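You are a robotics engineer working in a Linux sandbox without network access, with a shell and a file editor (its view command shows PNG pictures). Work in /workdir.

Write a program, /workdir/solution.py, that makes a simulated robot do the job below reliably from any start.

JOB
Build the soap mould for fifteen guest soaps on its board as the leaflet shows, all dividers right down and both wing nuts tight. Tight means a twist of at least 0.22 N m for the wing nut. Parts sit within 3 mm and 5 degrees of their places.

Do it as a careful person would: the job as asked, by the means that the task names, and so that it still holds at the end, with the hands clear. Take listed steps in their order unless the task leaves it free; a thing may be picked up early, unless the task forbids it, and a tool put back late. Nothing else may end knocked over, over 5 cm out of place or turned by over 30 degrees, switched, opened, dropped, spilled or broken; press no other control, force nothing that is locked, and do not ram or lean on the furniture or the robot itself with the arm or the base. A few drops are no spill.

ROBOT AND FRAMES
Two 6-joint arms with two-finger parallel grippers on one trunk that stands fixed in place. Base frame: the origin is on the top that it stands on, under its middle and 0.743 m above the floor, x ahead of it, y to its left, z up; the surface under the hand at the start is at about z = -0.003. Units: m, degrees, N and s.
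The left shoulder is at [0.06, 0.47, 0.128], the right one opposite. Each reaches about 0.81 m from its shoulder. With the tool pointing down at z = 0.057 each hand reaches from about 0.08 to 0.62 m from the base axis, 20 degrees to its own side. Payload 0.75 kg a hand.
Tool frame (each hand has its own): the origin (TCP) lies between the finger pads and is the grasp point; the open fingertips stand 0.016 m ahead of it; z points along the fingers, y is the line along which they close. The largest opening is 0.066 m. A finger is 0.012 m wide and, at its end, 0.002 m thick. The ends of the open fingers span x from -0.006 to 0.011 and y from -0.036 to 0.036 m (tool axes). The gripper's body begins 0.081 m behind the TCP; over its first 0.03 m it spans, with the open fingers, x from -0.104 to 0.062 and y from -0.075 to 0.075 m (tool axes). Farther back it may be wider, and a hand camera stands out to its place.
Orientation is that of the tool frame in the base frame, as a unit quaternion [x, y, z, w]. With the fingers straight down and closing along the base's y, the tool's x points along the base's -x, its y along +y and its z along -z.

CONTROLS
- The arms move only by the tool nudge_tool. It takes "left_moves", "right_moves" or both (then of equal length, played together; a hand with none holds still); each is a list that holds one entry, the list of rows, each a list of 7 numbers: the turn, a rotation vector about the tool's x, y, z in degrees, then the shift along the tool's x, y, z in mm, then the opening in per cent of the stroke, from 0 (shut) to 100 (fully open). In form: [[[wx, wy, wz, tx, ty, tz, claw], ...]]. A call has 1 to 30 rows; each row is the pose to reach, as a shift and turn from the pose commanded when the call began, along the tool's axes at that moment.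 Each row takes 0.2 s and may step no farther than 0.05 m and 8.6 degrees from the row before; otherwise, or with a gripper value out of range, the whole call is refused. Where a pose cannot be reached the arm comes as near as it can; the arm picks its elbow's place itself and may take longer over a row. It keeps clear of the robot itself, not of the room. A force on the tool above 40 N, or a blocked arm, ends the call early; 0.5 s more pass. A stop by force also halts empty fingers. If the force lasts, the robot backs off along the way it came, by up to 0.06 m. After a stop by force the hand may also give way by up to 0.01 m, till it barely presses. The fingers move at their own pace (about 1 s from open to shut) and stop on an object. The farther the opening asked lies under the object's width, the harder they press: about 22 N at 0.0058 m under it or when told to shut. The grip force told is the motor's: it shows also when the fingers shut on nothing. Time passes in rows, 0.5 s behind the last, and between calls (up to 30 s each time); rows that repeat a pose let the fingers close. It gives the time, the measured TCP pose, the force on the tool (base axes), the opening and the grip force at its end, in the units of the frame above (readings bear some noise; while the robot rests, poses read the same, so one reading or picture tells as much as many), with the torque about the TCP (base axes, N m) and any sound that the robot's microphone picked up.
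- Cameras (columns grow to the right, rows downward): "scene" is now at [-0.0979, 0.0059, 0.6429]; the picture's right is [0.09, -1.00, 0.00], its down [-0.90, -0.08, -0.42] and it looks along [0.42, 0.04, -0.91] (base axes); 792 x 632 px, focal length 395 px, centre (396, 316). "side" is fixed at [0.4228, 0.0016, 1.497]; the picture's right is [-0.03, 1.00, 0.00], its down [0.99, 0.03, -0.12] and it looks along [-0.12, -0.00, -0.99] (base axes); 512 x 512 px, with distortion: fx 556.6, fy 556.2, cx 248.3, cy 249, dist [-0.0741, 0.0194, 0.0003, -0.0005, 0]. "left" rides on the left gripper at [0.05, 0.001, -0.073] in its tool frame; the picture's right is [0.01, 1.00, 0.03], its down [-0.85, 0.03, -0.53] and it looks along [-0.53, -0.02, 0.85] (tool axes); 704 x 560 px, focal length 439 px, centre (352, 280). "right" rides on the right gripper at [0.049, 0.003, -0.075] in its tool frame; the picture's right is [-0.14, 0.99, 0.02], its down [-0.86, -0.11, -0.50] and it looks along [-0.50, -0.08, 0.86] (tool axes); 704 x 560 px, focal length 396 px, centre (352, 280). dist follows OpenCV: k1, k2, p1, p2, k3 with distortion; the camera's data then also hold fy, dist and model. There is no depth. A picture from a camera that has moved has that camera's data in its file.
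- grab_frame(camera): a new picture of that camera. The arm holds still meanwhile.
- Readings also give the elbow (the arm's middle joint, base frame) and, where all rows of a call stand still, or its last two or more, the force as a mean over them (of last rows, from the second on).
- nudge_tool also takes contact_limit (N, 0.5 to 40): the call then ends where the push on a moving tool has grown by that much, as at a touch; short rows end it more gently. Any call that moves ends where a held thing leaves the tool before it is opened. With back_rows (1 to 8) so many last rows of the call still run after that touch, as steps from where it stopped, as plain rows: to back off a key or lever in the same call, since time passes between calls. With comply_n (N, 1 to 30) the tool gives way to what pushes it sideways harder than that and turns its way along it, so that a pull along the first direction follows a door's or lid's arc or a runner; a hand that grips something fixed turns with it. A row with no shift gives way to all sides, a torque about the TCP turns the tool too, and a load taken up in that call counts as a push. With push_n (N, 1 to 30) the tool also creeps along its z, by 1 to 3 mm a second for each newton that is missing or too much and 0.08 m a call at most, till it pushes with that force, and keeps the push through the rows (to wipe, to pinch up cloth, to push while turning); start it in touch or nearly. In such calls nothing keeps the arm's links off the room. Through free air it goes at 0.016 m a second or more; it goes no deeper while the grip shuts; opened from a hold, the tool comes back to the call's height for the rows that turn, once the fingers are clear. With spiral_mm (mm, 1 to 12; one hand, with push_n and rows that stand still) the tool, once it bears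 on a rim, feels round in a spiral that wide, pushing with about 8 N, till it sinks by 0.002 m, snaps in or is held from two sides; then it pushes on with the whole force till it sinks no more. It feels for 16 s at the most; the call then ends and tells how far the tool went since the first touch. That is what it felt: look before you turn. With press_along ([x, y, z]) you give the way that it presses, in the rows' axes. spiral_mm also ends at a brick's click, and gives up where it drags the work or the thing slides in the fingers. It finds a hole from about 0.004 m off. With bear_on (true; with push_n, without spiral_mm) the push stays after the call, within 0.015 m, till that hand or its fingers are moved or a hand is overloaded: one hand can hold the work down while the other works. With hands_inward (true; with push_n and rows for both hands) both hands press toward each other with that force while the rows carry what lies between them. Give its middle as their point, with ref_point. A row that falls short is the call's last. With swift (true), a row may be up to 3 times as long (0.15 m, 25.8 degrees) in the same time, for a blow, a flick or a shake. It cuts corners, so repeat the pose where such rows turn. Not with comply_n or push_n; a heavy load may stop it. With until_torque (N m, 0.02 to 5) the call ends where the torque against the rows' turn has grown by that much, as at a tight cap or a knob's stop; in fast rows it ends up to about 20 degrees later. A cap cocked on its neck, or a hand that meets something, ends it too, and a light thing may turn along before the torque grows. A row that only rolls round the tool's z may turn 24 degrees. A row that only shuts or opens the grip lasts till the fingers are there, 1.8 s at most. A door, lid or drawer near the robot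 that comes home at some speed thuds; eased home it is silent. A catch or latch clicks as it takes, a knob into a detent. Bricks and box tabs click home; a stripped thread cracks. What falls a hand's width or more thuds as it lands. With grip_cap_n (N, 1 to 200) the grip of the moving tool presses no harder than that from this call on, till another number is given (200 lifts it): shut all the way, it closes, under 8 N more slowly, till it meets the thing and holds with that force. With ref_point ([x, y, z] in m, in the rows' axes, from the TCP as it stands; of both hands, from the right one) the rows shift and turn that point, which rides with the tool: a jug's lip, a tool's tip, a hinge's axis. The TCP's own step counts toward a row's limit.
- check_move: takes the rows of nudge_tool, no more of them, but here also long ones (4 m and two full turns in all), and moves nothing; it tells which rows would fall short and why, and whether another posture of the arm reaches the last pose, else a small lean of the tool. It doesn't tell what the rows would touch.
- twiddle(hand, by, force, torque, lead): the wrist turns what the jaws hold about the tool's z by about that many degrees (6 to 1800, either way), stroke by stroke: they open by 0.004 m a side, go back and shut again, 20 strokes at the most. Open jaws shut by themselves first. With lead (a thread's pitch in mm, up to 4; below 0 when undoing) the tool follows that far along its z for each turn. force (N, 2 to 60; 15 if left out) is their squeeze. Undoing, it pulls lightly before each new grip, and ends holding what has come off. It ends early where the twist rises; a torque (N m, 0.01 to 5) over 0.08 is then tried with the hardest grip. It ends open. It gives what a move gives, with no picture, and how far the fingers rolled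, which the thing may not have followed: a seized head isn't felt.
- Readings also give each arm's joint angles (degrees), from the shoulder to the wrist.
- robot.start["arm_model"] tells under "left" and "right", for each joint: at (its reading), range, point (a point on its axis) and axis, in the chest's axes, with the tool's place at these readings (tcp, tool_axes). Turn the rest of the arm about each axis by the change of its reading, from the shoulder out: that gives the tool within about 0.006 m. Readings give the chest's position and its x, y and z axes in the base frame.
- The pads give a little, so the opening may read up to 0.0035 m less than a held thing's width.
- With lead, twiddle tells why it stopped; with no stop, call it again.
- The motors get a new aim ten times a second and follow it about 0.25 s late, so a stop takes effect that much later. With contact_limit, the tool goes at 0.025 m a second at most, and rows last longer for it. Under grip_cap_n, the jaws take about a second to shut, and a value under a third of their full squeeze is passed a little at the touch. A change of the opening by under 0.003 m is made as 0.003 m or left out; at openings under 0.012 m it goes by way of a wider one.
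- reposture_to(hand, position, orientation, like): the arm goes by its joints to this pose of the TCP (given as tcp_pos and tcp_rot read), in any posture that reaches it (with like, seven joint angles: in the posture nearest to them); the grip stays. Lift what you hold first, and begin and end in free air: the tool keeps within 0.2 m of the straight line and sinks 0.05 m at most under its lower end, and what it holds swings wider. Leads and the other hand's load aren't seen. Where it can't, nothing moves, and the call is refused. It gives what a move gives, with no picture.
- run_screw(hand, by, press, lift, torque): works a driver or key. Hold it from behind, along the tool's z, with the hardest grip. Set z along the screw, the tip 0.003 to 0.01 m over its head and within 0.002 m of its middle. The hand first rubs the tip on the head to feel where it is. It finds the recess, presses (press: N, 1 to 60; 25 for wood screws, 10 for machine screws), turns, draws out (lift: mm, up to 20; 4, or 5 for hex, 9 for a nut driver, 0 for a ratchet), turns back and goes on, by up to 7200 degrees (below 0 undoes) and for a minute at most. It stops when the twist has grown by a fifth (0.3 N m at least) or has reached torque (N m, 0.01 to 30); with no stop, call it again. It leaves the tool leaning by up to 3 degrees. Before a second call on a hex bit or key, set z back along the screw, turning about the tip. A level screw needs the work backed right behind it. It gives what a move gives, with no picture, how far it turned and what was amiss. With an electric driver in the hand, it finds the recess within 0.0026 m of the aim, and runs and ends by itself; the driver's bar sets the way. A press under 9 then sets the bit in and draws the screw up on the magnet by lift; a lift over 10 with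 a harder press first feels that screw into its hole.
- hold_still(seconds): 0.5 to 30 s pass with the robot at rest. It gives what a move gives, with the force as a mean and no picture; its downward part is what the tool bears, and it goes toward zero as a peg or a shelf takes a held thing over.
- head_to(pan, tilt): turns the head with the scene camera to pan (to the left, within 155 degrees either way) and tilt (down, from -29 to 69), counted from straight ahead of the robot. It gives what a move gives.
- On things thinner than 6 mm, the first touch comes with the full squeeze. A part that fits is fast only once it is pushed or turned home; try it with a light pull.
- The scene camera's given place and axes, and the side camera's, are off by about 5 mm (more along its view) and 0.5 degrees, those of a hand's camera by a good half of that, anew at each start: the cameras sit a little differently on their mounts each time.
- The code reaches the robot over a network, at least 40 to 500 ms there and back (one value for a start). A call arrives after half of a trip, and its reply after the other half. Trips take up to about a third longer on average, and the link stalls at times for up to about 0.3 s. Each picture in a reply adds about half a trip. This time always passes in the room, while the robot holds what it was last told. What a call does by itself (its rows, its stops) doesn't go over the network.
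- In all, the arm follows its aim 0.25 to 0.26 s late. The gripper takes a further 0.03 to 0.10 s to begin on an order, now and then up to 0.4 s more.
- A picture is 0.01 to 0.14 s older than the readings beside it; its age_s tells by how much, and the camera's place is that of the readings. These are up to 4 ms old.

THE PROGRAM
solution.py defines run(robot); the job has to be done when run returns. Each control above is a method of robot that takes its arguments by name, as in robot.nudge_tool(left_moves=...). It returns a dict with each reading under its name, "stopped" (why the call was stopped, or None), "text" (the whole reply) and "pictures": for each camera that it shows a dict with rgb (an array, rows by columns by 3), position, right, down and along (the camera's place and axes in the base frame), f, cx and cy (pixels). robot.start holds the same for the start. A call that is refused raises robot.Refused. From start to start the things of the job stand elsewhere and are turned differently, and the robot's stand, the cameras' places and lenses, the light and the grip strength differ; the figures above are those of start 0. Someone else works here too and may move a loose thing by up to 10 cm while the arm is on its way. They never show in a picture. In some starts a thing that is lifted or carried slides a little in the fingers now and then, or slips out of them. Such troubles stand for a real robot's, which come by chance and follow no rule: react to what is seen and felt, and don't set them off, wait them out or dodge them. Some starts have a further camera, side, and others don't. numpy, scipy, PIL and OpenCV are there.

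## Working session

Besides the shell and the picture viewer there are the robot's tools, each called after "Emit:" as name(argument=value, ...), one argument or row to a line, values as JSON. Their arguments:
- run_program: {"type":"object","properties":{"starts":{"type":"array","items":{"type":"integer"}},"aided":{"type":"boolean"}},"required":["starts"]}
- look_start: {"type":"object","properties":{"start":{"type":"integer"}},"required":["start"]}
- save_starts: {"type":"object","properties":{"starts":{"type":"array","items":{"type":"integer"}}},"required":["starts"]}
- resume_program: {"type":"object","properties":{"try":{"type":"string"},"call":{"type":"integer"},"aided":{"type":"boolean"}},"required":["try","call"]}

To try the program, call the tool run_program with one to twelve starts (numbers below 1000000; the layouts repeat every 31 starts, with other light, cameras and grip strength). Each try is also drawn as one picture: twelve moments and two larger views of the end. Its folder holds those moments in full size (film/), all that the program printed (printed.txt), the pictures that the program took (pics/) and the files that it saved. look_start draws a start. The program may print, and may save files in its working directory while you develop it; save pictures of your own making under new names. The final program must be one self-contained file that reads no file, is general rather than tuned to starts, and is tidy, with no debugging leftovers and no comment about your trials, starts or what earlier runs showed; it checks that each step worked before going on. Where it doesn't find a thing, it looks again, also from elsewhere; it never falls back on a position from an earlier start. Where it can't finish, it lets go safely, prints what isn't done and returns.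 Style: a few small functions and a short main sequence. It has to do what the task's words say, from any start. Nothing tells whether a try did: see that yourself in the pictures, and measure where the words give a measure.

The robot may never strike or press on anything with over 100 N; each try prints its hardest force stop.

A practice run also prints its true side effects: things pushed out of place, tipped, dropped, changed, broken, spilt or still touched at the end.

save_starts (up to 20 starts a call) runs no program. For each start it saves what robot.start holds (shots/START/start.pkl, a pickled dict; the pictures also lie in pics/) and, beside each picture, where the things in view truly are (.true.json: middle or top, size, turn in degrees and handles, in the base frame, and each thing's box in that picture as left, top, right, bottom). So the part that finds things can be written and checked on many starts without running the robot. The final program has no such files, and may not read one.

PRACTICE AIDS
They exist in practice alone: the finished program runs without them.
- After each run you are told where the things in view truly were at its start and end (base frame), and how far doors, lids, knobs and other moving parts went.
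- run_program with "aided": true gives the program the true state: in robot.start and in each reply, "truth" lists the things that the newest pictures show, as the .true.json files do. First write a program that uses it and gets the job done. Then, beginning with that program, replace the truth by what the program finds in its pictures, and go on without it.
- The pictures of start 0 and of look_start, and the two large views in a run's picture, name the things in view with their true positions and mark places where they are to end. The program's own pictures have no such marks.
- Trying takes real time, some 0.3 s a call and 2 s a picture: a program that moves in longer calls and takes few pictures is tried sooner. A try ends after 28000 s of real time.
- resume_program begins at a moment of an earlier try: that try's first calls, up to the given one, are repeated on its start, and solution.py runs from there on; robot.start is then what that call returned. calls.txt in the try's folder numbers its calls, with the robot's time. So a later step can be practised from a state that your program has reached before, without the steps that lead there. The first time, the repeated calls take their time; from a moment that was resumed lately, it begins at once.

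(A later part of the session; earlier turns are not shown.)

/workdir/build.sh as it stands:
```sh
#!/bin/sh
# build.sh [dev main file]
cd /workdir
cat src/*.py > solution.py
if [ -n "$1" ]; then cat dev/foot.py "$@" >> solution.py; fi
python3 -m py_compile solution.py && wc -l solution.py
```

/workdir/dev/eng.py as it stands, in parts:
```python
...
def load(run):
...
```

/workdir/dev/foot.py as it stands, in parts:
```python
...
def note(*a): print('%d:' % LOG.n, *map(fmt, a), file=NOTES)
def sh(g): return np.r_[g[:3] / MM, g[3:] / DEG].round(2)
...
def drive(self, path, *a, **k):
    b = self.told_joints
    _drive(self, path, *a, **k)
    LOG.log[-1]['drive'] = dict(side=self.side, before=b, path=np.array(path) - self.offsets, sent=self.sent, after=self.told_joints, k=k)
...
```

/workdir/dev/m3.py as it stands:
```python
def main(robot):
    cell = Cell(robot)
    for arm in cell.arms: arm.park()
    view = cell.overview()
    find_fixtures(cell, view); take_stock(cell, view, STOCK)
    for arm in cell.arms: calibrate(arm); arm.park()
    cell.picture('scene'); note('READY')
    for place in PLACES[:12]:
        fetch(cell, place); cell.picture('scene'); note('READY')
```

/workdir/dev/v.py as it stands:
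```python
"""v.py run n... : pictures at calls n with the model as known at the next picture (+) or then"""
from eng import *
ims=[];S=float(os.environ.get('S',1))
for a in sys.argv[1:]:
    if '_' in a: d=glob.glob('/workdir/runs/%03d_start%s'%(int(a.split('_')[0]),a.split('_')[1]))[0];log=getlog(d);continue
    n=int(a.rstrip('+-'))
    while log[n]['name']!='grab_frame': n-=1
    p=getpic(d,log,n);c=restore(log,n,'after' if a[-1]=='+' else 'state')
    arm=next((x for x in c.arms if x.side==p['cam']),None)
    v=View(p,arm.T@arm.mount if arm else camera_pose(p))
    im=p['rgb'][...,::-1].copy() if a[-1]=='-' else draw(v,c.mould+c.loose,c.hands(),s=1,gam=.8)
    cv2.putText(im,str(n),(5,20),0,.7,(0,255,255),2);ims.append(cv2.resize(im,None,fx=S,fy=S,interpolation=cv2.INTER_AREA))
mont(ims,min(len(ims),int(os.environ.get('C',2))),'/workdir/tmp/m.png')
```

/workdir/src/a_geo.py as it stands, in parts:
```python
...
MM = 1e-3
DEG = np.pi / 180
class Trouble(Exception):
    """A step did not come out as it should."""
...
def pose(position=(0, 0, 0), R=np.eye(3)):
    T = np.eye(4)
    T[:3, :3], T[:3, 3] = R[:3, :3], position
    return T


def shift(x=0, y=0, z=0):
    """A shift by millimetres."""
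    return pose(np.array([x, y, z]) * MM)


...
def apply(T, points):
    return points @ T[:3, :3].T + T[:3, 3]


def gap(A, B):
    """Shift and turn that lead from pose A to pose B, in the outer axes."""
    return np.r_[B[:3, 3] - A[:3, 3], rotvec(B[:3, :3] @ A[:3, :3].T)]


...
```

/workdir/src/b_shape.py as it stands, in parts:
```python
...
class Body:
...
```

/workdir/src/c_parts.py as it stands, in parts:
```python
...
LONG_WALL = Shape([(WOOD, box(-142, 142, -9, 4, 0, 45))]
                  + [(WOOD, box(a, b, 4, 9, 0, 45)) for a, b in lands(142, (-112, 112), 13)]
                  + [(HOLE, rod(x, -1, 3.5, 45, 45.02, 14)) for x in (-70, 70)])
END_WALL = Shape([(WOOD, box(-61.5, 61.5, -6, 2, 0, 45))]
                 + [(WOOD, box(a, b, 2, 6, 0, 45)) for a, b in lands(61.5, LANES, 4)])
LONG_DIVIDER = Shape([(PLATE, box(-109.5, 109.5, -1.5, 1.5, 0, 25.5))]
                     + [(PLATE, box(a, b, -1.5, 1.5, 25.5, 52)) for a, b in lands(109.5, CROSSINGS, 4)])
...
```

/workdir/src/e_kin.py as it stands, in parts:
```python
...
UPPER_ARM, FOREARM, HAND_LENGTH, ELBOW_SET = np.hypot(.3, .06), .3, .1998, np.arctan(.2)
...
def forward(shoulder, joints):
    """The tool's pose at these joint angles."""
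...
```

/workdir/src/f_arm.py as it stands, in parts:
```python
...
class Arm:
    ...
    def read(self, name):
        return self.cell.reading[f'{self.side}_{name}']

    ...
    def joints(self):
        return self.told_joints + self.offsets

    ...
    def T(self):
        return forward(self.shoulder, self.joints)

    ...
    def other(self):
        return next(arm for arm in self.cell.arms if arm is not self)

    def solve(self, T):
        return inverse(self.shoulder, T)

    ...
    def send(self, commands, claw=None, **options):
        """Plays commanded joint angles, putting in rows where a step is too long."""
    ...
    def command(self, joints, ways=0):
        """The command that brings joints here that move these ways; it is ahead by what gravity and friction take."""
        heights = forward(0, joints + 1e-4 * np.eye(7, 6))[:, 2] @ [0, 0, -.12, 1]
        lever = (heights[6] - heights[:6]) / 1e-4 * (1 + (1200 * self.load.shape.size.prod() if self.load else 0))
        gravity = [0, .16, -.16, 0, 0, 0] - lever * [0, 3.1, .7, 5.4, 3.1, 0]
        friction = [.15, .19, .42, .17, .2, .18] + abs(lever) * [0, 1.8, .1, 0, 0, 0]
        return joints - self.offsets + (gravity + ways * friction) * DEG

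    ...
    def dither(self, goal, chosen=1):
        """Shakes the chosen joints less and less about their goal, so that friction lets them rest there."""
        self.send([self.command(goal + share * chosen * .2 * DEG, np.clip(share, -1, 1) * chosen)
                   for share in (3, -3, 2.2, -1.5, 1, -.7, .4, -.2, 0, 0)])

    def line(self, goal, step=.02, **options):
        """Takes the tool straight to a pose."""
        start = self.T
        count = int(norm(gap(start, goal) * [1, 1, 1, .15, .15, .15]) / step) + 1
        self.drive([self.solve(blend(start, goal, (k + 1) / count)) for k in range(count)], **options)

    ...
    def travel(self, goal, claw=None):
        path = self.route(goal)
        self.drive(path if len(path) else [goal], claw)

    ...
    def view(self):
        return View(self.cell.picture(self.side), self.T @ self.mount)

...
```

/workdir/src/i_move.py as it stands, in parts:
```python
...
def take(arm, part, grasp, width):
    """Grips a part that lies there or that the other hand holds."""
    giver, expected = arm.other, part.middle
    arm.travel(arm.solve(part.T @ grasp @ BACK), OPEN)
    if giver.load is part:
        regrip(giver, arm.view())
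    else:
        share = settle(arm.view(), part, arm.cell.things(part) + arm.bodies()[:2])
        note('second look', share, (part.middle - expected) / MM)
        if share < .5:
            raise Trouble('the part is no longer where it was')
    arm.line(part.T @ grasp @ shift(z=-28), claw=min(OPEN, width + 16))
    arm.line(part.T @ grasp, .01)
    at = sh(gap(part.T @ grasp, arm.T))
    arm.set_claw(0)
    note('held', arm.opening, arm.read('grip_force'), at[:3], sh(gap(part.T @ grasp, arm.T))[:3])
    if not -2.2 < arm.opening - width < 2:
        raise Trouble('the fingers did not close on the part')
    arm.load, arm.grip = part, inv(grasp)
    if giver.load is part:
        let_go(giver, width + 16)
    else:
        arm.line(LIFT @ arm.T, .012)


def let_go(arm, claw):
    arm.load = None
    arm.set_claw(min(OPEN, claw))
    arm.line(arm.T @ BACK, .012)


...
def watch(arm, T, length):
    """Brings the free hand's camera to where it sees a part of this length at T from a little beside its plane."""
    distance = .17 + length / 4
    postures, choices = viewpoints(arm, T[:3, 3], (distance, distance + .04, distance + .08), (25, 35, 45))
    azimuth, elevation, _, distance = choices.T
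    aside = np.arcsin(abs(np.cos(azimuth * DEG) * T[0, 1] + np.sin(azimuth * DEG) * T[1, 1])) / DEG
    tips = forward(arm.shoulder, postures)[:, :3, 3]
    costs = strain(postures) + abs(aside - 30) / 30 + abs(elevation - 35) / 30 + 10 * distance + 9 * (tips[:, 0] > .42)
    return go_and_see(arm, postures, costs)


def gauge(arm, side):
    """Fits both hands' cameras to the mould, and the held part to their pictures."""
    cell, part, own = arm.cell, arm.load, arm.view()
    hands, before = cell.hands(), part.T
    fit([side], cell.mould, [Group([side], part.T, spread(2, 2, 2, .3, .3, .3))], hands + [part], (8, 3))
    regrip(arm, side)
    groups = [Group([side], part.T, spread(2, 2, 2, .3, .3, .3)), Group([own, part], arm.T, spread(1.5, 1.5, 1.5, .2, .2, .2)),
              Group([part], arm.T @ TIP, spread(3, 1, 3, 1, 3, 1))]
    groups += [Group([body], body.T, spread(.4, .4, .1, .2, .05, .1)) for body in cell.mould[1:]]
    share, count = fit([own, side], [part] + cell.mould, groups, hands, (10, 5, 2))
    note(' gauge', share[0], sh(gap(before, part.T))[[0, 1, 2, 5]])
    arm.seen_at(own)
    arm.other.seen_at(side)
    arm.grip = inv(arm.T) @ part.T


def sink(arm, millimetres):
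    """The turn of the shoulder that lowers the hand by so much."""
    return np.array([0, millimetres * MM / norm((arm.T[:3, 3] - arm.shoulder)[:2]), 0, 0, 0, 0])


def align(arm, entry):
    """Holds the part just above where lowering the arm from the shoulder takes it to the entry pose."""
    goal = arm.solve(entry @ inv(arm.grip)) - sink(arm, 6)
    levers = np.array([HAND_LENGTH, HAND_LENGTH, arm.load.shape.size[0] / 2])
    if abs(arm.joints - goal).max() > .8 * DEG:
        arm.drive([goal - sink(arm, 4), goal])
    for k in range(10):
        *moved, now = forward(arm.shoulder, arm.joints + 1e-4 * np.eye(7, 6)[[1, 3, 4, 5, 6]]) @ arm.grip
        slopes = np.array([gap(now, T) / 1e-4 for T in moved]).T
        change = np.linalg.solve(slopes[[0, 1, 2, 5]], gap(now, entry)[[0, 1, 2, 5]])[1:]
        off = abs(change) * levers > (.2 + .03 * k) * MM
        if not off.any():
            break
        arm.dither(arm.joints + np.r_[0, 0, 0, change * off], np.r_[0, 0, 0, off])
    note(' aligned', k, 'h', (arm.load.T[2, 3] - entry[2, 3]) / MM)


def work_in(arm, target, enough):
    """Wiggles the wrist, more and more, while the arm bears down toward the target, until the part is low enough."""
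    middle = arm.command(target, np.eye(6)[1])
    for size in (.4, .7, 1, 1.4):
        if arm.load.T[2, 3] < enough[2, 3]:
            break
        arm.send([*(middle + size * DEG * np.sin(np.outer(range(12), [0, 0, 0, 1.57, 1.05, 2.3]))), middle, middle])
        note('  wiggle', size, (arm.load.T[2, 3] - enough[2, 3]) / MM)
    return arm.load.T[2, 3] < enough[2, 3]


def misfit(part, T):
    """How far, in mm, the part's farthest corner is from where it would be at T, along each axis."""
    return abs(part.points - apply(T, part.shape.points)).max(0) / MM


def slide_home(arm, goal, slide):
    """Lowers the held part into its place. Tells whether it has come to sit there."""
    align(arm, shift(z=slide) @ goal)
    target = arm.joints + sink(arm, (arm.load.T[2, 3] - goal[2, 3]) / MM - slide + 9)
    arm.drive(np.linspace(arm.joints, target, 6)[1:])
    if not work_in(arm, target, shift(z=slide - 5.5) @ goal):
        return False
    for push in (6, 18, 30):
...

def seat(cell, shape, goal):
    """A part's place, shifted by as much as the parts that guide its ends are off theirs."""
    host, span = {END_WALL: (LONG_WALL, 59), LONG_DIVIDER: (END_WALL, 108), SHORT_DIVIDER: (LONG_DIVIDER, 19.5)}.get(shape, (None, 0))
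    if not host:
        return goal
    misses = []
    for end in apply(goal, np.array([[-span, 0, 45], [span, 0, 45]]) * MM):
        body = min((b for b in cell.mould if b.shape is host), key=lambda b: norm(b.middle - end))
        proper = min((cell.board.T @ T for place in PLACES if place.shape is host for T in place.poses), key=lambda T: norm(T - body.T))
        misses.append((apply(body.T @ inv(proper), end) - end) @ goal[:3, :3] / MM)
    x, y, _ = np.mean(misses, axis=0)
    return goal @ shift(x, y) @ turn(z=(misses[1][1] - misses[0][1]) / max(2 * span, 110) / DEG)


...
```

View /workdir/tmp/m.png

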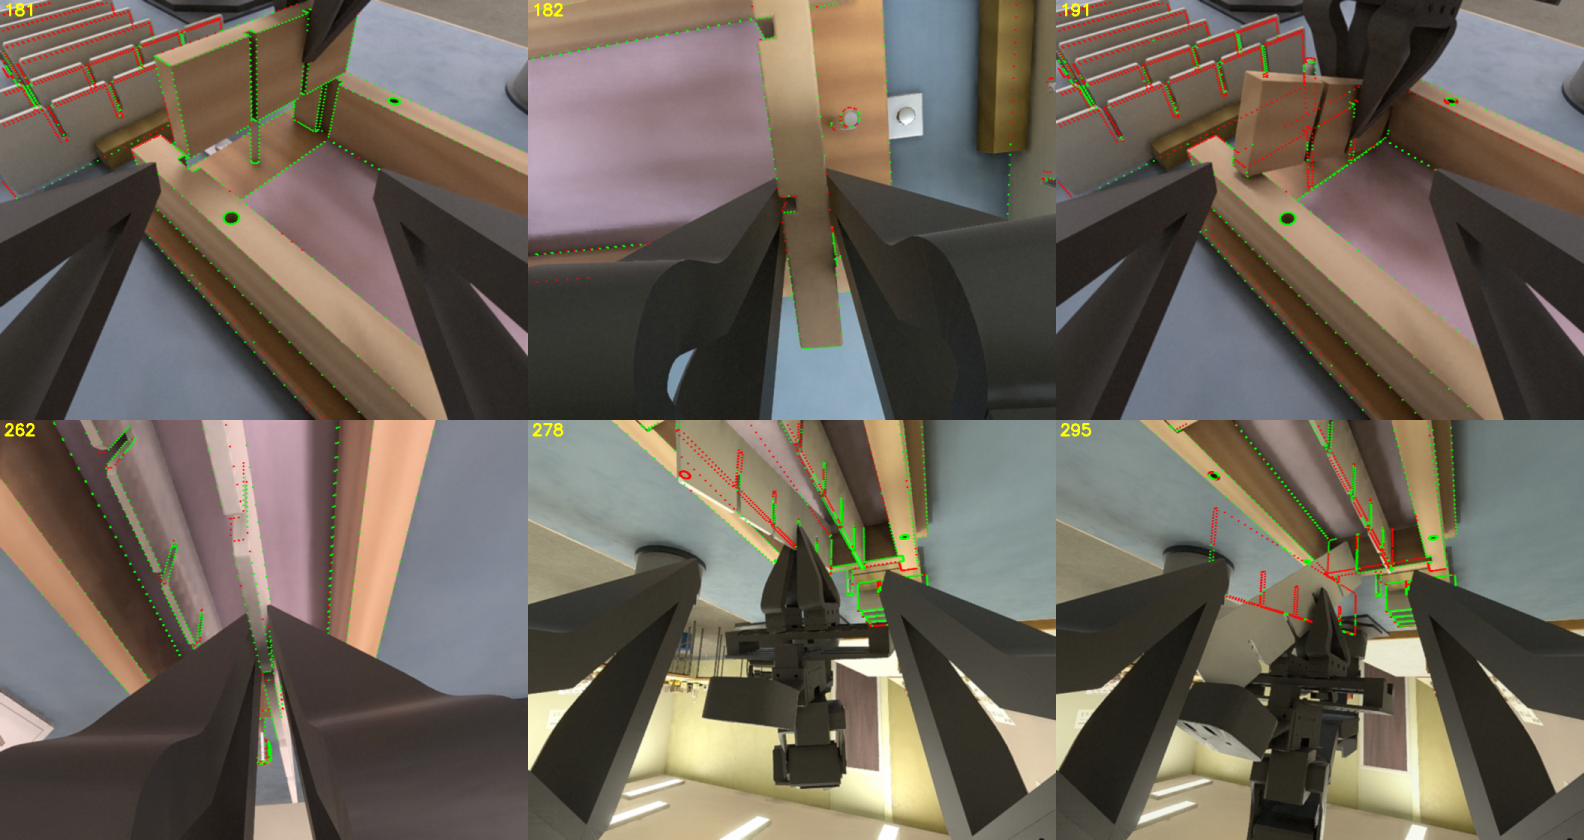

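```bash
cd /workdir && python3 - <<'E'
s=open('src/i_move.py').read()
a=s.index("def align(");b=s.index("def seat(")
s=s[:a]+'''def align(arm, entry):
    """Holds the part just above where lowering the arm from the shoulder takes it to the entry pose."""
    goal = arm.solve(entry @ inv(arm.grip)) - sink(arm, 7)
    levers = np.array([HAND_LENGTH, HAND_LENGTH, arm.load.shape.size[0] / 2])
    for k in range(12):
        if abs(arm.joints - goal).max() > DEG or ends(arm.load, entry)[:, 2].min() < 3:
            arm.drive([goal - sink(arm, 4), goal])
        *moved, now = forward(arm.shoulder, arm.joints + 1e-4 * np.eye(7, 6)[[1, 3, 4, 5, 6]]) @ arm.grip
        slopes = np.array([gap(now, T) / 1e-4 for T in moved]).T
        change = np.linalg.solve(slopes[[0, 1, 2, 5]], gap(now, entry)[[0, 1, 2, 5]])[1:]
        off = abs(change) * levers > (.18 + .025 * k) * MM
        if not off.any():
            break
        arm.dither(arm.joints + np.r_[0, 0, 0, change * off], np.r_[0, 0, 0, off])
    align.k = k


def ends(part, T):
    """How far, in mm and in its axes, the part's two lower ends are from where they would be at T."""
    points = np.outer([-.5, .5], part.shape.size * [1, 0, 0])
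    return (apply(inv(T) @ part.T, points) - points) / MM


def shake(count):
    """Turns of the wrist's joints that wiggle the hand every way, by up to a degree."""
    return DEG * np.sin(np.outer(range(count), [0, 0, 0, 1.57, 1.05, 2.3]))


def enter(arm, entry, mode=0):
    """Sets both ends of the held part a few millimetres into their guides. Tells whether the cameras see them in."""
    align(arm, entry)
    q0, e0 = arm.joints, ends(arm.load, entry)
    touch = arm.joints + sink(arm, e0[:, 2].mean())
    if mode == 0:
        arm.drive(np.linspace(arm.joints, touch + sink(arm, 6), 6)[1:])
    else:
        rows = [arm.command(q, np.eye(6)[1]) for q in np.linspace(arm.joints, touch + sink(arm, 2), 4)]
        rows += [arm.command(q, np.eye(6)[1]) + w * a for q, w, a in zip(np.linspace(touch + sink(arm, 2), touch + sink(arm, 6), 14), shake(14), np.linspace(.3, .8, 14))]
        arm.send(rows + [arm.command(touch + sink(arm, 6), np.eye(6)[1])] * 2)
    q1 = arm.joints.copy(); e1 = ends(arm.load, entry); q1[1] = touch[1]
    e2 = ends(Body(arm.load.shape, forward(arm.shoulder, q1) @ arm.grip), entry)
    gauge(arm, arm.other.view())
    e = ends(arm.load, entry)
    note('  ENTER', 'ok' if e[:, 2].max() < -1.5 else 'NO', 'm%d k%d' % (mode, align.k), 'h', e0[:, 2], 'rim', e2[0, 0], e2[:, 1], 'z', e1[:, 2], 'seen', e[0, 0], e[:, 1], e[:, 2])
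    return e[:, 2].max() < -1.5


def push_home(arm, goal):
    """Slides the part down its guides, a wall along their outer side. Tells whether it has come right down."""
    outward = 2.5 if arm.load.shape in (LONG_WALL, END_WALL) else 0
    for push in (6, 18, 30):
        arm.line(goal @ shift(0, -outward, -push) @ inv(arm.grip), .004)
        if ends(arm.load, goal)[:, 2].max() > 1:
            arm.send([*(arm.sent + .6 * shake(12)), arm.sent, arm.sent])
        gauge(arm, arm.other.view())
        note('down', push, ends(arm.load, goal).T, arm.read('force')[2])
        if ends(arm.load, goal)[:, 2].max() < 1.2:
            return True
    return False


def insert(arm, place, goal):
    cell, part = arm.cell, arm.load
    above = shift(z=place.slide)
    arm.travel(arm.solve(shift(z=20) @ above @ goal @ inv(arm.grip)))
    gauge(arm, watch(arm.other, above @ goal, part.shape.size[0]))
    for k in range(12):
        align(arm, above @ seat(cell, part.shape, goal))
        gauge(arm, arm.other.view())
        if enter(arm, above @ seat(cell, part.shape, goal), k % 2) and (k > 2 or part.shape not in (END_WALL, LONG_DIVIDER)) and push_home(arm, seat(cell, part.shape, goal)):
            break
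        arm.line(shift(z=10 - ends(part, above @ goal)[:, 2].min()) @ arm.T, .005)
    else:
        raise Trouble(f'the {place.name} does not go in')
    arm.drive([arm.joints])
    let_go(arm, arm.opening + 8)
    cell.loose.remove(part)
    cell.mould.append(part)
    part.T = goal


'''+s[b:]
s=s.replace("    note(' gauge', share[0], sh(gap(before, part.T))[[0, 1, 2, 5]])\n","")
s=s.replace("azimuth, elevation, _, distance = choices.T","azimuth, elevation, roll, distance = choices.T").replace("+ 10 * distance + 9 * (tips[:, 0] > .42)","+ roll / 90 + 10 * distance + 9 * (tips[:, 0] > .42)")
s=s.replace("arm.load, arm.grip = part, inv(grasp)","arm.load, arm.grip = part, inv(arm.T) @ part.T")
open('src/i_move.py','w').write(s)
E
./build.sh dev/m3.py
```

```text
1285 solution.py
```

Emit:
run_program(
  starts=[0,2,9],
)

```text
start 0: the program ran to its end; ended at 1893 s after 770 calls; force stops 0; side effects: none; picture: runs/015_start0/film.png
truly, at the start (base frame, m): long wall middle [0.265, 0.217, 0.019], turned -2.0 degrees; end wall middle [0.42, 0.001, 0.019], turned 78.0 degrees; long wall middle [0.339, 0.278, 0.019], turned 10.0 degrees; end wall middle [0.413, -0.164, 0.019], turned 31.0 degrees; long divider middle [0.316, -0.226, 0.027], turned 1.0 degrees; long divider middle [0.316, -0.262, 0.027], turned 1.0 degrees; short divider middle [0.317, -0.298, 0.027], turned 1.0 degrees; short divider middle [0.318, -0.334, 0.027], turned 1.0 degrees; short divider middle [0.318, -0.37, 0.027], turned 1.0 degrees; short divider middle [0.319, -0.406, 0.027], turned 1.0 degrees; clamp bar middle [0.364, 0.357, 0.007], turned 95.0 degrees; clamp bar middle [0.308, 0.469, 0.007], turned 76.0 degrees; wing nut middle [0.111, 0.342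, 0.003], turned -139.0 degrees; wing nut middle [0.186, 0.316, 0.003], turned 96.0 degrees; leaflet middle [0.618, 0.03, 0.129], turned -85.0 degrees; cornflower jar middle [0.603, -0.378, 0.053], turned -115.0 degrees
truly, at the end (base frame, m): long wall middle [0.353, 0.0, 0.035], turned -89.0 degrees; end wall middle [0.285, 0.111, 0.035], turned 1.0 degrees; long wall middle [0.22, -0.003, 0.035], turned 91.0 degrees; end wall middle [0.289, -0.113, 0.035], turned -179.0 degrees; long divider middle [0.307, 0.0, 0.039], turned 91.0 degrees; long divider middle [0.268, -0.001, 0.039], turned -89.0 degrees; short divider middle [0.286, 0.064, 0.039], turned 1.0 degrees; short divider middle [0.287, 0.021, 0.039], turned 1.0 degrees; short divider middle [0.288, -0.022, 0.039], turned 1.0 degrees; short divider middle [0.289, -0.065, 0.039], turned 1.0 degrees; clamp bar middle [0.289, -0.128, 0.059], turned 91.0 degrees; clamp bar middle [0.308, 0.469, 0.007], turned 76.0 degrees; wing nut middle [0.111, 0.342, 0.003], turned -139.0 degrees; wing nut middle [0.186, 0.316, 0.003], turned 96.0 degrees; cornflower jar middle [0.603, -0.378, 0.053], turned -115.0 degrees
<run_path>.Trouble: the part is no longer where it was

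start 2: the program ran to its end; ended at 1846 s after 776 calls; force stops 1, the hardest at 44 N; side effects: mould cross0 is still touched; picture: runs/015_start2/film.png
truly, at the start (base frame, m): long wall middle [0.389, 0.291, 0.015], turned -18.0 degrees; end wall middle [0.435, 0.091, 0.015], turned 130.0 degrees; long wall middle [0.438, 0.379, 0.015], turned -5.0 degrees; end wall middle [0.449, -0.057, 0.015], turned 14.0 degrees; long divider middle [0.317, -0.122, 0.022], turned -2.0 degrees; long divider middle [0.316, -0.158, 0.022], turned -2.0 degrees; short divider middle [0.315, -0.194, 0.022], turned -2.0 degrees; short divider middle [0.314, -0.23, 0.022], turned -2.0 degrees; short divider middle [0.313, -0.266, 0.022], turned -2.0 degrees; short divider middle [0.312, -0.302, 0.022], turned -2.0 degrees; clamp bar middle [0.405, 0.426, 0.003], turned -91.0 degrees; clamp bar middle [0.437, 0.547, 0.003], turned -5.0 degrees; wing nut middle [0.196, 0.5, -0.001], turned 35.0 degrees; wing nut middle [0.181, 0.554, -0.001], turned -29.0 degrees; leaflet middle [0.638, 0.092, 0.125], turned -91.0 degrees
truly, at the end (base frame, m): long wall middle [0.365, 0.102, 0.031], turned -92.0 degrees; end wall middle [0.301, 0.215, 0.032], turned -2.0 degrees; long wall middle [0.232, 0.105, 0.031], turned 88.0 degrees; end wall middle [0.295, -0.009, 0.031], turned 179.0 degrees; long divider middle [0.318, 0.103, 0.034], turned 89.0 degrees; long divider middle [0.279, 0.104, 0.035], turned -92.0 degrees; short divider middle [0.303, 0.168, 0.066], turned -2.0 degrees; short divider middle [0.314, -0.23, 0.022], turned -2.0 degrees; short divider middle [0.313, -0.266, 0.022], turned -2.0 degrees; short divider middle [0.312, -0.302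, 0.022], turned -2.0 degrees; clamp bar middle [0.405, 0.426, 0.003], turned -91.0 degrees; clamp bar middle [0.437, 0.547, 0.003], turned -5.0 degrees; wing nut middle [0.196, 0.5, -0.001], turned 35.0 degrees; wing nut middle [0.181, 0.554, -0.001], turned -29.0 degrees; leaflet middle [0.638, 0.092, 0.125], turned -91.0 degrees
<run_path>.Trouble: the left arm was stopped: stopped in row 16 (left hand): the force on the tool passed its limit at 44 N (the readings are from after the stop); the commanded pose is now the measured one

start 9: the program ran to its end; ended at 258 s after 65 calls; force stops 0; side effects: none; picture: runs/015_start9/film.png
truly, at the start (base frame, m): long wall middle [0.219, 0.333, 0.015], turned 14.0 degrees; end wall middle [0.455, -0.127, 0.015], turned -114.0 degrees; long wall middle [0.459, 0.105, 0.015], turned -1.0 degrees; end wall middle [0.379, -0.341, 0.015], turned 32.0 degrees; long divider middle [0.301, -0.399, 0.022], turned -7.0 degrees; long divider middle [0.296, -0.434, 0.022], turned -7.0 degrees; short divider middle [0.292, -0.47, 0.022], turned -7.0 degrees; short divider middle [0.288, -0.506, 0.022], turned -7.0 degrees; short divider middle [0.283, -0.541, 0.022], turned -7.0 degrees; short divider middle [0.279, -0.577, 0.022], turned -7.0 degrees; clamp bar middle [0.407, 0.158, 0.003], turned -94.0 degrees; clamp bar middle [0.438, 0.236, 0.003], turned 107.0 degrees; wing nut middle [0.261, 0.043, -0.001], turned -151.0 degrees; wing nut middle [0.261, 0.186, -0.001], turned 108.0 degrees
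truly, at the end (base frame, m): long wall middle [0.219, 0.333, 0.015], turned 14.0 degrees; end wall middle [0.455, -0.127, 0.015], turned -114.0 degrees; long wall middle [0.46, 0.104, 0.015], turned 0.0 degrees; end wall middle [0.379, -0.341, 0.015], turned 32.0 degrees; long divider middle [0.301, -0.399, 0.022], turned -7.0 degrees; long divider middle [0.296, -0.434, 0.022], turned -7.0 degrees; short divider middle [0.292, -0.47, 0.022], turned -7.0 degrees; short divider middle [0.288, -0.506, 0.022], turned -7.0 degrees; short divider middle [0.283, -0.541, 0.022], turned -7.0 degrees; short divider middle [0.279, -0.577, 0.022], turned -7.0 degrees; clamp bar middle [0.407, 0.158, 0.003], turned -94.0 degrees; clamp bar middle [0.438, 0.236, 0.003], turned 107.0 degrees; wing nut middle [0.261, 0.043, -0.001], turned -151.0 degrees; wing nut middle [0.261, 0.186, -0.001], turned 108.0 degrees; leaflet middle [0.614, -0.235, 0.125], turned -96.0 degrees; cornflower jar middle [0.562, -0.61, 0.049], turned -92.0 degrees
<run_path>.Trouble: the left arm was stopped: stopped in row 7 (left hand): the held thing left the tool; the commanded pose is now the measured one
```

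```bash
cd /workdir; for s in 0 2 9; do echo == $s; grep -v "READY\|second\|held" runs/015_start$s/notes.txt; done
```

```text
== 0
55: PLAN long wall [[left .00 0]]
79:   ENTER ok m0 k0 h [8.8 5.5] rim -.66 [-.92 -1.2] z [-5.1 -4.0] seen .27 [-.03 .01] [-4.9 -4.4]
82: down 6 [[-.15 -.15] [-.12 -.11] [-.50 -.51]] 14.6
90: PLAN long wall [[left .00 0]]
129:   ENTER ok m0 k11 h [7.5 11.2] rim .83 [.85 .73] z [-2.7 -4.7] seen .08 [.46 .24] [-2.8 -4.5]
132: down 6 [[.47 .47] [-.44 -.59] [-.11 -.72]] 15.0
139: PLAN end wall [[left -.02 15]]
164:   ENTER ok m0 k4 h [6.8 5.3] rim -.05 [-.38 -.56] z [-6.6 -5.7] seen .78 [-1.2 -1.1] [-6.3 -5.8]
177:   ENTER ok m1 k2 h [8.1 7.8] rim -1.2 [-1.5 -1.4] z [-7.7 -5.6] seen -.15 [-2.2 -2.5] [-7.8 -6.1]
186:   ENTER ok m0 k0 h [7.3 6.4] rim -.43 [-.29 -.74] z [-6.3 -5.3] seen .10 [-.82 -1.2] [-6.3 -4.9]
200:   ENTER ok m1 k3 h [8.8 8.0] rim -.86 [-.15 -.38] z [-6.5 -4.8] seen .08 [-.94 -1.1] [-6.5 -4.9]
203: down 6 [[.29 .29] [-.44 -.82] [-.25 -.62]] 16.6
210: PLAN end wall [[right -.02 15]]
230:   ENTER ok m0 k0 h [8.1 9.0] rim .21 [-.26 -.40] z [-4.6 -5.3] seen .04 [-.87 -1.1] [-5.0 -5.3]
243:   ENTER ok m1 k1 h [8.7 8.6] rim -.42 [.33 .40] z [-4.4 -6.7] seen -.61 [-.47 -.71] [-4.6 -6.5]
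255:   ENTER ok m0 k4 h [7.9 8.6] rim .51 [.07 .47] z [-4.5 -5.2] seen .14 [-.72 -.47] [-4.7 -5.2]
270:   ENTER ok m1 k5 h [6.7 7.2] rim .18 [.45 .51] z [-5.0 -5.8] seen -.18 [-.41 -.81] [-5.2 -5.8]
273: down 6 [[.05 .05] [-.11 .15] [-.08 -.27]] 17.0
283: PLAN long divider [[right .00 0]]
308:   ENTER ok m0 k0 h [3.4 6.4] rim -.17 [.23 .45] z [-3.7 -3.0] seen -.87 [.50 .44] [-3.6 -3.4]
339:   ENTER ok m1 k8 h [4.4 7.0] rim -.95 [.51 .66] z [-6.5 -8.8] seen -1.4 [1.3 1.0] [-5.4 -10.0]
380:   ENTER ok m0 k10 h [6.3 9.9] rim .10 [.65 .01] z [-5.8 -7.0] seen -.84 [1.2 .60] [-5.7 -6.8]
391:   ENTER ok m1 k3 h [3.1 6.6] rim .85 [.03 .45] z [-6.1 -5.2] seen -.21 [.79 .48] [-6.0 -5.7]
395: down 6 [[.85 .85] [-.24 -.34] [.08 .11]] 12.3
403: PLAN long divider [[right .00 0]]
414: regrip [.35 .85] [.27 1.0 10.7 .16 .28 .35]
446:   ENTER ok m0 k11 h [4.6 8.2] rim -1.0 [-.32 .27] z [-2.9 -1.3] seen -.89 [.00 -.31] [-2.7 -1.7]
479:   ENTER ok m1 k5 h [3.0 6.2] rim -.44 [1.0 1.6] z [-3.9 -4.0] seen -1.6 [1.1 .84] [-4.3 -3.5]
530:   ENTER NO m0 k11 h [6.4 9.7] rim -.69 [-.23 .04] z [-2.2 -2.8] seen -1.3 [-.80 .53] [.04 -2.5]
553:   ENTER ok m1 k4 h [3.5 6.5] rim -.66 [.82 1.7] z [-5.5 -7.1] seen -1.9 [1.5 1.3] [-6.1 -7.0]
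557: down 6 [[.95 .95] [.22 .39] [.68 2.3]] 9.3
561: down 18 [[1.0 1.0] [-.01 .19] [-.13 .27]] 17.5
569: PLAN short divider [[right -.03 15]]
600:   ENTER ok m0 k4 h [3.7 3.1] rim -.95 [-1.1 -1.2] z [-5.2 -6.7] seen -.90 [-1.4 -1.4] [-5.4 -6.8]
604: down 6 [[1.1 .93] [.60 .23] [-.24 5.2]] 14.6
607: down 18 [[1.5 1.5] [.61 .10] [-.17 -.07]] 23.0
615: PLAN short divider [[right .00 0]]
641:   ENTER ok m0 k2 h [3.8 4.0] rim -.14 [-.80 -.49] z [-4.0 -4.9] seen -.07 [-1.2 -1.00] [-4.2 -5.0]
645: down 6 [[-.65 -.66] [.73 .96] [-.30 .84]] 16.4
654: PLAN short divider [[right .00 0]]
675:   ENTER ok m0 k0 h [8.5 9.4] rim .01 [-.57 -.50] z [-5.2 -5.7] seen -.20 [-.96 -.73] [-4.8 -5.7]
679: down 6 [[-.56 -.56] [1.2 1.3] [-.40 .71]] 10.4
688: PLAN short divider [[right .00 0]]
712:   ENTER ok m0 k2 h [8.0 7.6] rim -.24 [-.14 .22] z [-3.9 -6.1] seen -.69 [-.49 -.39] [-4.0 -6.2]
715: down 6 [[-.67 -.67] [.86 .74] [-.48 .83]] 16.1
722: PLAN clamp bar [[left -.01 30] [right .02 -30]]
732: regrip [.73 .79] [-.95 -.32 -.66 .53 -6.3 -.54]
745: regrip [.89 .88] [-2.6 4.1 .54 -.08 -3.4 .30]
756:   ENTER ok m0 k2 h [6.7 7.1] rim .67 [-.07 -.16] z [-6.0 -3.9] seen .65 [.58 .31] [-5.8 -3.7]
759: down 6 [[-.43 -.43] [.15 -.71] [.06 -.64]] 18.4
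768: PLAN clamp bar [[left .00 0]]
770: ution.py", line 1262, in run
    try: globals().get('main', _run)(LOG)
         ~~~~~~~~~~~~~~~~~~~~~~~~~~~^^^^^
  File "solution.py", line 1285, in main
    ~~~~~^^^^^^^^^^^^^
  File "solution.py", line 1205, in fetch
    take(arm, part, grasp, width)
    ~~~~^^^^^^^^^^^^^^^^^^^^^^^^^
  File "solution.py", line 1026, in take
    raise Trouble('the part is no longer where it was')
<run_path>.Trouble: the part is no longer where it was

770: wall 2277 cpu 194 clock 1893.2
== 2
56: PLAN long wall [[left .00 0]]
87:   ENTER NO m0 k5 h [13.6 10.7] rim -.41 [-.52 .68] z [-3.1 .41] seen -.44 [-.06 .35] [-1.3 -1.6]
99:   ENTER ok m1 k2 h [9.7 8.3] rim -.97 [-.40 -.49] z [-7.5 -1.8] seen .65 [.44 .23] [-7.2 -2.3]
102: down 6 [[.02 .02] [-.36 -.43] [.07 -.84]] 18.2
110: PLAN long wall [[left .00 0]]
134:   ENTER ok m0 k4 h [8.2 11.2] rim .42 [.11 .43] z [-1.7 -6.7] seen -.34 [-.63 .13] [-1.7 -6.3]
137: down 6 [[-.03 -.03] [-.01 -.07] [-.64 -.93]] 18.1
144: PLAN end wall [[left -.02 15]]
155: regrip [.95 .95] [2.8 -.69 -2.1 .76 .09 .26]
170:   ENTER NO m0 k3 h [9.8 7.4] rim .16 [.56 .58] z [-.49 -.34] seen .30 [.75 .71] [-.32 -.55]
184:   ENTER NO m1 k2 h [8.2 7.3] rim -.71 [-1.4 -1.4] z [-5.7 -3.3] seen 1.1 [-1.8 -1.3] [-6.8 -.97]
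195: regrip [.58 .93] [1.0 -.39 .09 .26 4.3 .67]
195:   ENTER NO m0 k1 h [6.7 6.3] rim 1.5 [.60 .45] z [-3.2 -.84] seen -.24 [.67 -.28] [-.11 -6.7]
212:   ENTER NO m1 k5 h [7.5 6.1] rim 1.3 [.62 .89] z [-1.1 .28] seen 1.1 [.86 1.4] [-.25 -.69]
242:   ENTER NO m0 k10 h [9.0 6.2] rim .11 [.71 .31] z [-.30 -.36] seen .46 [.64 .55] [-.19 -.65]
265: regrip [.62 .94] [1.0 -.30 -.18 .22 3.7 .21]
265:   ENTER ok m1 k2 h [9.2 7.8] rim .72 [-.14 -.57] z [-5.5 -2.7] seen .00 [-.81 -1.8] [-2.9 -7.3]
268: down 6 [[1.3 1.3] [-.35 -.32] [-.58 .02]] 11.6
277: PLAN end wall [[right .03 0]]
303:   ENTER ok m0 k2 h [4.4 5.4] rim .31 [-.01 .10] z [-6.4 -6.7] seen -.38 [-.73 -.62] [-6.3 -7.1]
321: regrip [.87 .87] [-3.1 -.33 .35 -.12 -.70 -.18]
321:   ENTER ok m1 k1 h [4.0 4.8] rim -.77 [-.72 -.55] z [-6.7 -7.9] seen -1.0 [-1.0 -1.5] [-7.2 -7.8]
336:   ENTER ok m0 k4 h [5.3 6.6] rim -.10 [-.40 -.60] z [-5.6 -5.6] seen -.56 [-.88 -.86] [-5.7 -5.7]
356:   ENTER NO m1 k2 h [5.2 5.6] rim -2.7 [-.29 -.21] z [-3.9 -5.7] seen -4.1 [-.65 -.89] [-.01 -7.2]
367:   ENTER ok m0 k4 h [5.6 5.5] rim -.29 [-.68 -.44] z [-4.8 -6.1] seen -.44 [-1.0 -.89] [-4.9 -5.9]
370: down 6 [[-.11 -.11] [-1.3 -.39] [-.55 .02]] 8.0
378: PLAN long divider [[right .00 30]]
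409:   ENTER NO m0 k11 h [4.0 4.7] rim -1.6 [.77 .01] z [-1.7 -2.6] seen -1.6 [.57 .13] [-1.5 -2.6]
417: regrip [.85 .85] [2.6 -1.4 -.22 -.41 .11 .43]
424:   ENTER NO m1 k3 h [4.6 6.9] rim .94 [-.30 .71] z [-2.2 -.98] seen 2.4 [.01 .76] [-3.0 -.01]
448:   ENTER NO m0 k7 h [5.8 7.5] rim .44 [.45 .26] z [-1.6 -.89] seen .31 [.32 .36] [.02 -2.4]
481:   ENTER NO m1 k11 h [6.0 8.0] rim 1.3 [-.60 .32] z [-.68 -.96] seen 1.2 [-.58 .22] [-.96 -.65]
490:   ENTER NO m0 k2 h [6.6 8.1] rim .36 [-.01 .50] z [-2.0 -3.5] seen -.64 [.07 .42] [-.18 -5.5]
520:   ENTER NO m1 k11 h [4.1 6.0] rim -1.5 [.75 1.9] z [-2.8 -4.0] seen -2.5 [1.5 1.3] [-.02 -6.8]
544: regrip [.86 .88] [3.2 -1.4 -.21 -.22 1.5 .29]
544:   ENTER NO m0 k5 h [3.8 6.0] rim .36 [.16 .29] z [-2.5 -2.6] seen -2.7 [-.43 .42] [-1.1 -5.7]
576:   ENTER NO m1 k11 h [4.7 7.5] rim .44 [1.9 3.1] z [-2.8 -2.4] seen 2.7 [2.8 3.3] [-3.9 -.09]
586:   ENTER NO m0 k0 h [7.0 8.5] rim .27 [.30 .49] z [-1.9 -3.7] seen -.74 [.33 .51] [-.02 -5.6]
604:   ENTER ok m1 k7 h [3.7 5.4] rim -.33 [-.84 -.36] z [-3.5 -4.0] seen -1.6 [-1.7 .42] [-2.3 -6.6]
608: down 6 [[.96 .93] [-2.5 -.12] [.57 3.6]] 8.2
612: down 18 [[1.4 1.4] [-3.3 -.48] [.14 .27]] 20.4
619: PLAN long divider [[right .02 -15]]
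652:   ENTER NO m0 k11 h [8.7 4.8] rim -.20 [.95 .90] z [-.06 -1.8] seen -.75 [.80 .76] [-.36 -1.7]
673:   ENTER ok m1 k6 h [7.4 6.3] rim .15 [-.14 1.0] z [-5.0 -2.4] seen 1.9 [-.50 .96] [-6.8 -1.7]
697: regrip [.90 .89] [4.1 1.2 .46 -.42 1.6 -.56]
697:   ENTER NO m0 k6 h [5.0 4.1] rim -.12 [.39 .24] z [-2.2 -1.6] seen 4.2 [-.74 .00] [-5.8 -.97]
710:   ENTER ok m1 k3 h [7.6 5.3] rim -.03 [-1.0 -.38] z [-5.6 -4.2] seen .67 [-.78 .13] [-5.1 -4.3]
714: down 6 [[-.01 -.02] [-.34 1.5] [.61 -.22]] 9.3
721: PLAN short divider [[right -.03 30] [left .03 -15]]
744: regrip [.71 .87] [-1.9 -.49 -2.7 -.25 -.87 -.18]
775:   ENTER ok m0 k11 h [4.0 7.4] rim -.30 [.07 -1.1] z [-4.8 -3.5] seen -.70 [.74 -.34] [-5.2 -3.8]
776: STOPPED stopped in row 16 (left hand): the force on the tool passed its limit at 44 N (the readings are from after the stop); the commanded pose is now the measured one
776: ^^^^^^^^^^^^^^^^^^^^
  File "solution.py", line 657, in drive
    self.send(commands[1:] + commands[-1:] * 2, claw)
    ~~~~~~~~~^^^^^^^^^^^^^^^^^^^^^^^^^^^^^^^^^^^^^^^^
  File "solution.py", line 640, in send
    raise Trouble(f'the {self.side} arm was stopped: {stopped or "out of reach"}')
<run_path>.Trouble: the left arm was stopped: stopped in row 16 (left hand): the force on the tool passed its limit at 44 N (the readings are from after the stop); the commanded pose is now the measured one

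776: wall 2107 cpu 160 clock 1845.9
== 9
59: PLAN long wall [[left .01 -45]]
65: 1255, in drive
    _drive(self, path, *a, **k)
    ~~~~~~^^^^^^^^^^^^^^^^^^^^^
  File "solution.py", line 657, in drive
    self.send(commands[1:] + commands[-1:] * 2, claw)
    ~~~~~~~~~^^^^^^^^^^^^^^^^^^^^^^^^^^^^^^^^^^^^^^^^
  File "solution.py", line 640, in send
    raise Trouble(f'the {self.side} arm was stopped: {stopped or "out of reach"}')

65: wall 221 cpu 49 clock 257.6
```

```bash
cd /workdir && head -5 runs/015_start9/notes.txt; tail -12 runs/015_start0/notes.txt | head -2; cd dev; S=.75 C=3 python3 v.py 15_2 489+ 543+ 611+ 774+ 775+ 15_0 770+
```

```text
57: READY
59: PLAN long wall [[left .01 -45]]
61: second look .91 [.24 -.88 1.8]
64: held 17.4 28.3 [.70 .05 .57] [1.1 -.74 .59]
65: STOPPED stopped in row 7 (left hand): the held thing left the tool; the commanded pose is now the measured one
         ~~~~~~~~~~~~~~~~~~~~~~~~~~~^^^^^
  File "solution.py", line 1285, in mainTraceback (most recent call last):
  File "/workdir/dev/v.py", line 8, in <module>
    p=getpic(d,log,n);c=restore(log,n,'after' if a[-1]=='+' else 'state')
                        ~~~~~~~^^^^^^^^^^^^^^^^^^^^^^^^^^^^^^^^^^^^^^^^^^
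  File "/workdir/dev/eng.py", line 78, in restore
    c=Cell(Fake(log[0]['r']));st=log[n][key]
                                 ~~~~~~^^^^^
KeyError: 'after'
```

View /workdir/tmp/m.png

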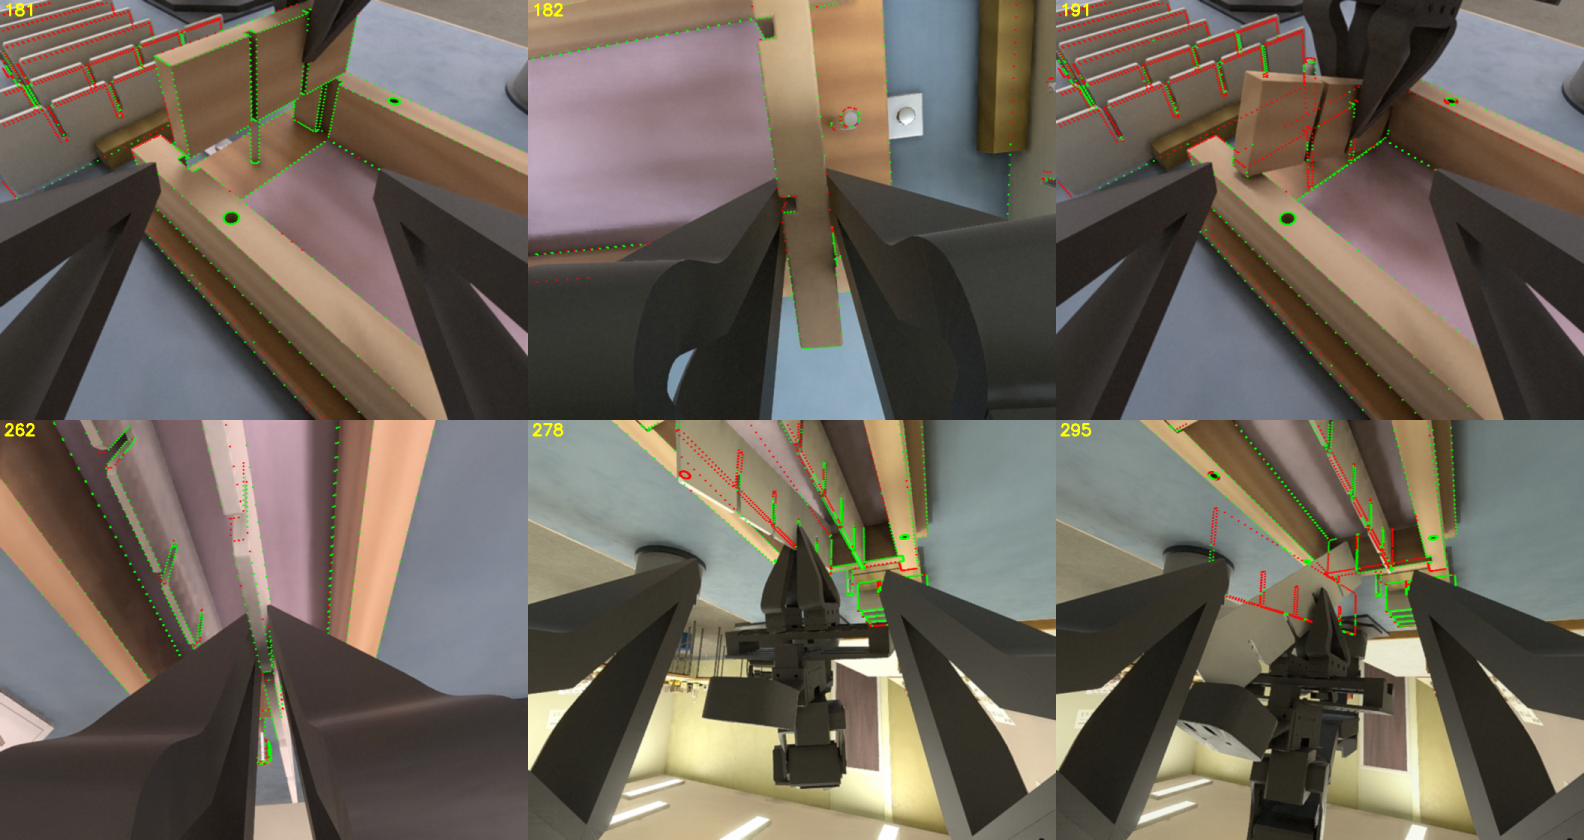

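```bash
cd /workdir/dev; sed -i 's/^ims=\[\];/if os.path.exists("\/workdir\/tmp\/m.png"): os.remove("\/workdir\/tmp\/m.png")\nims=[];/' v.py; S=.75 C=3 python3 v.py 15_2 489+ 543+ 611+ 774+ 775+ 15_0 770
```

```text
(no output)
```

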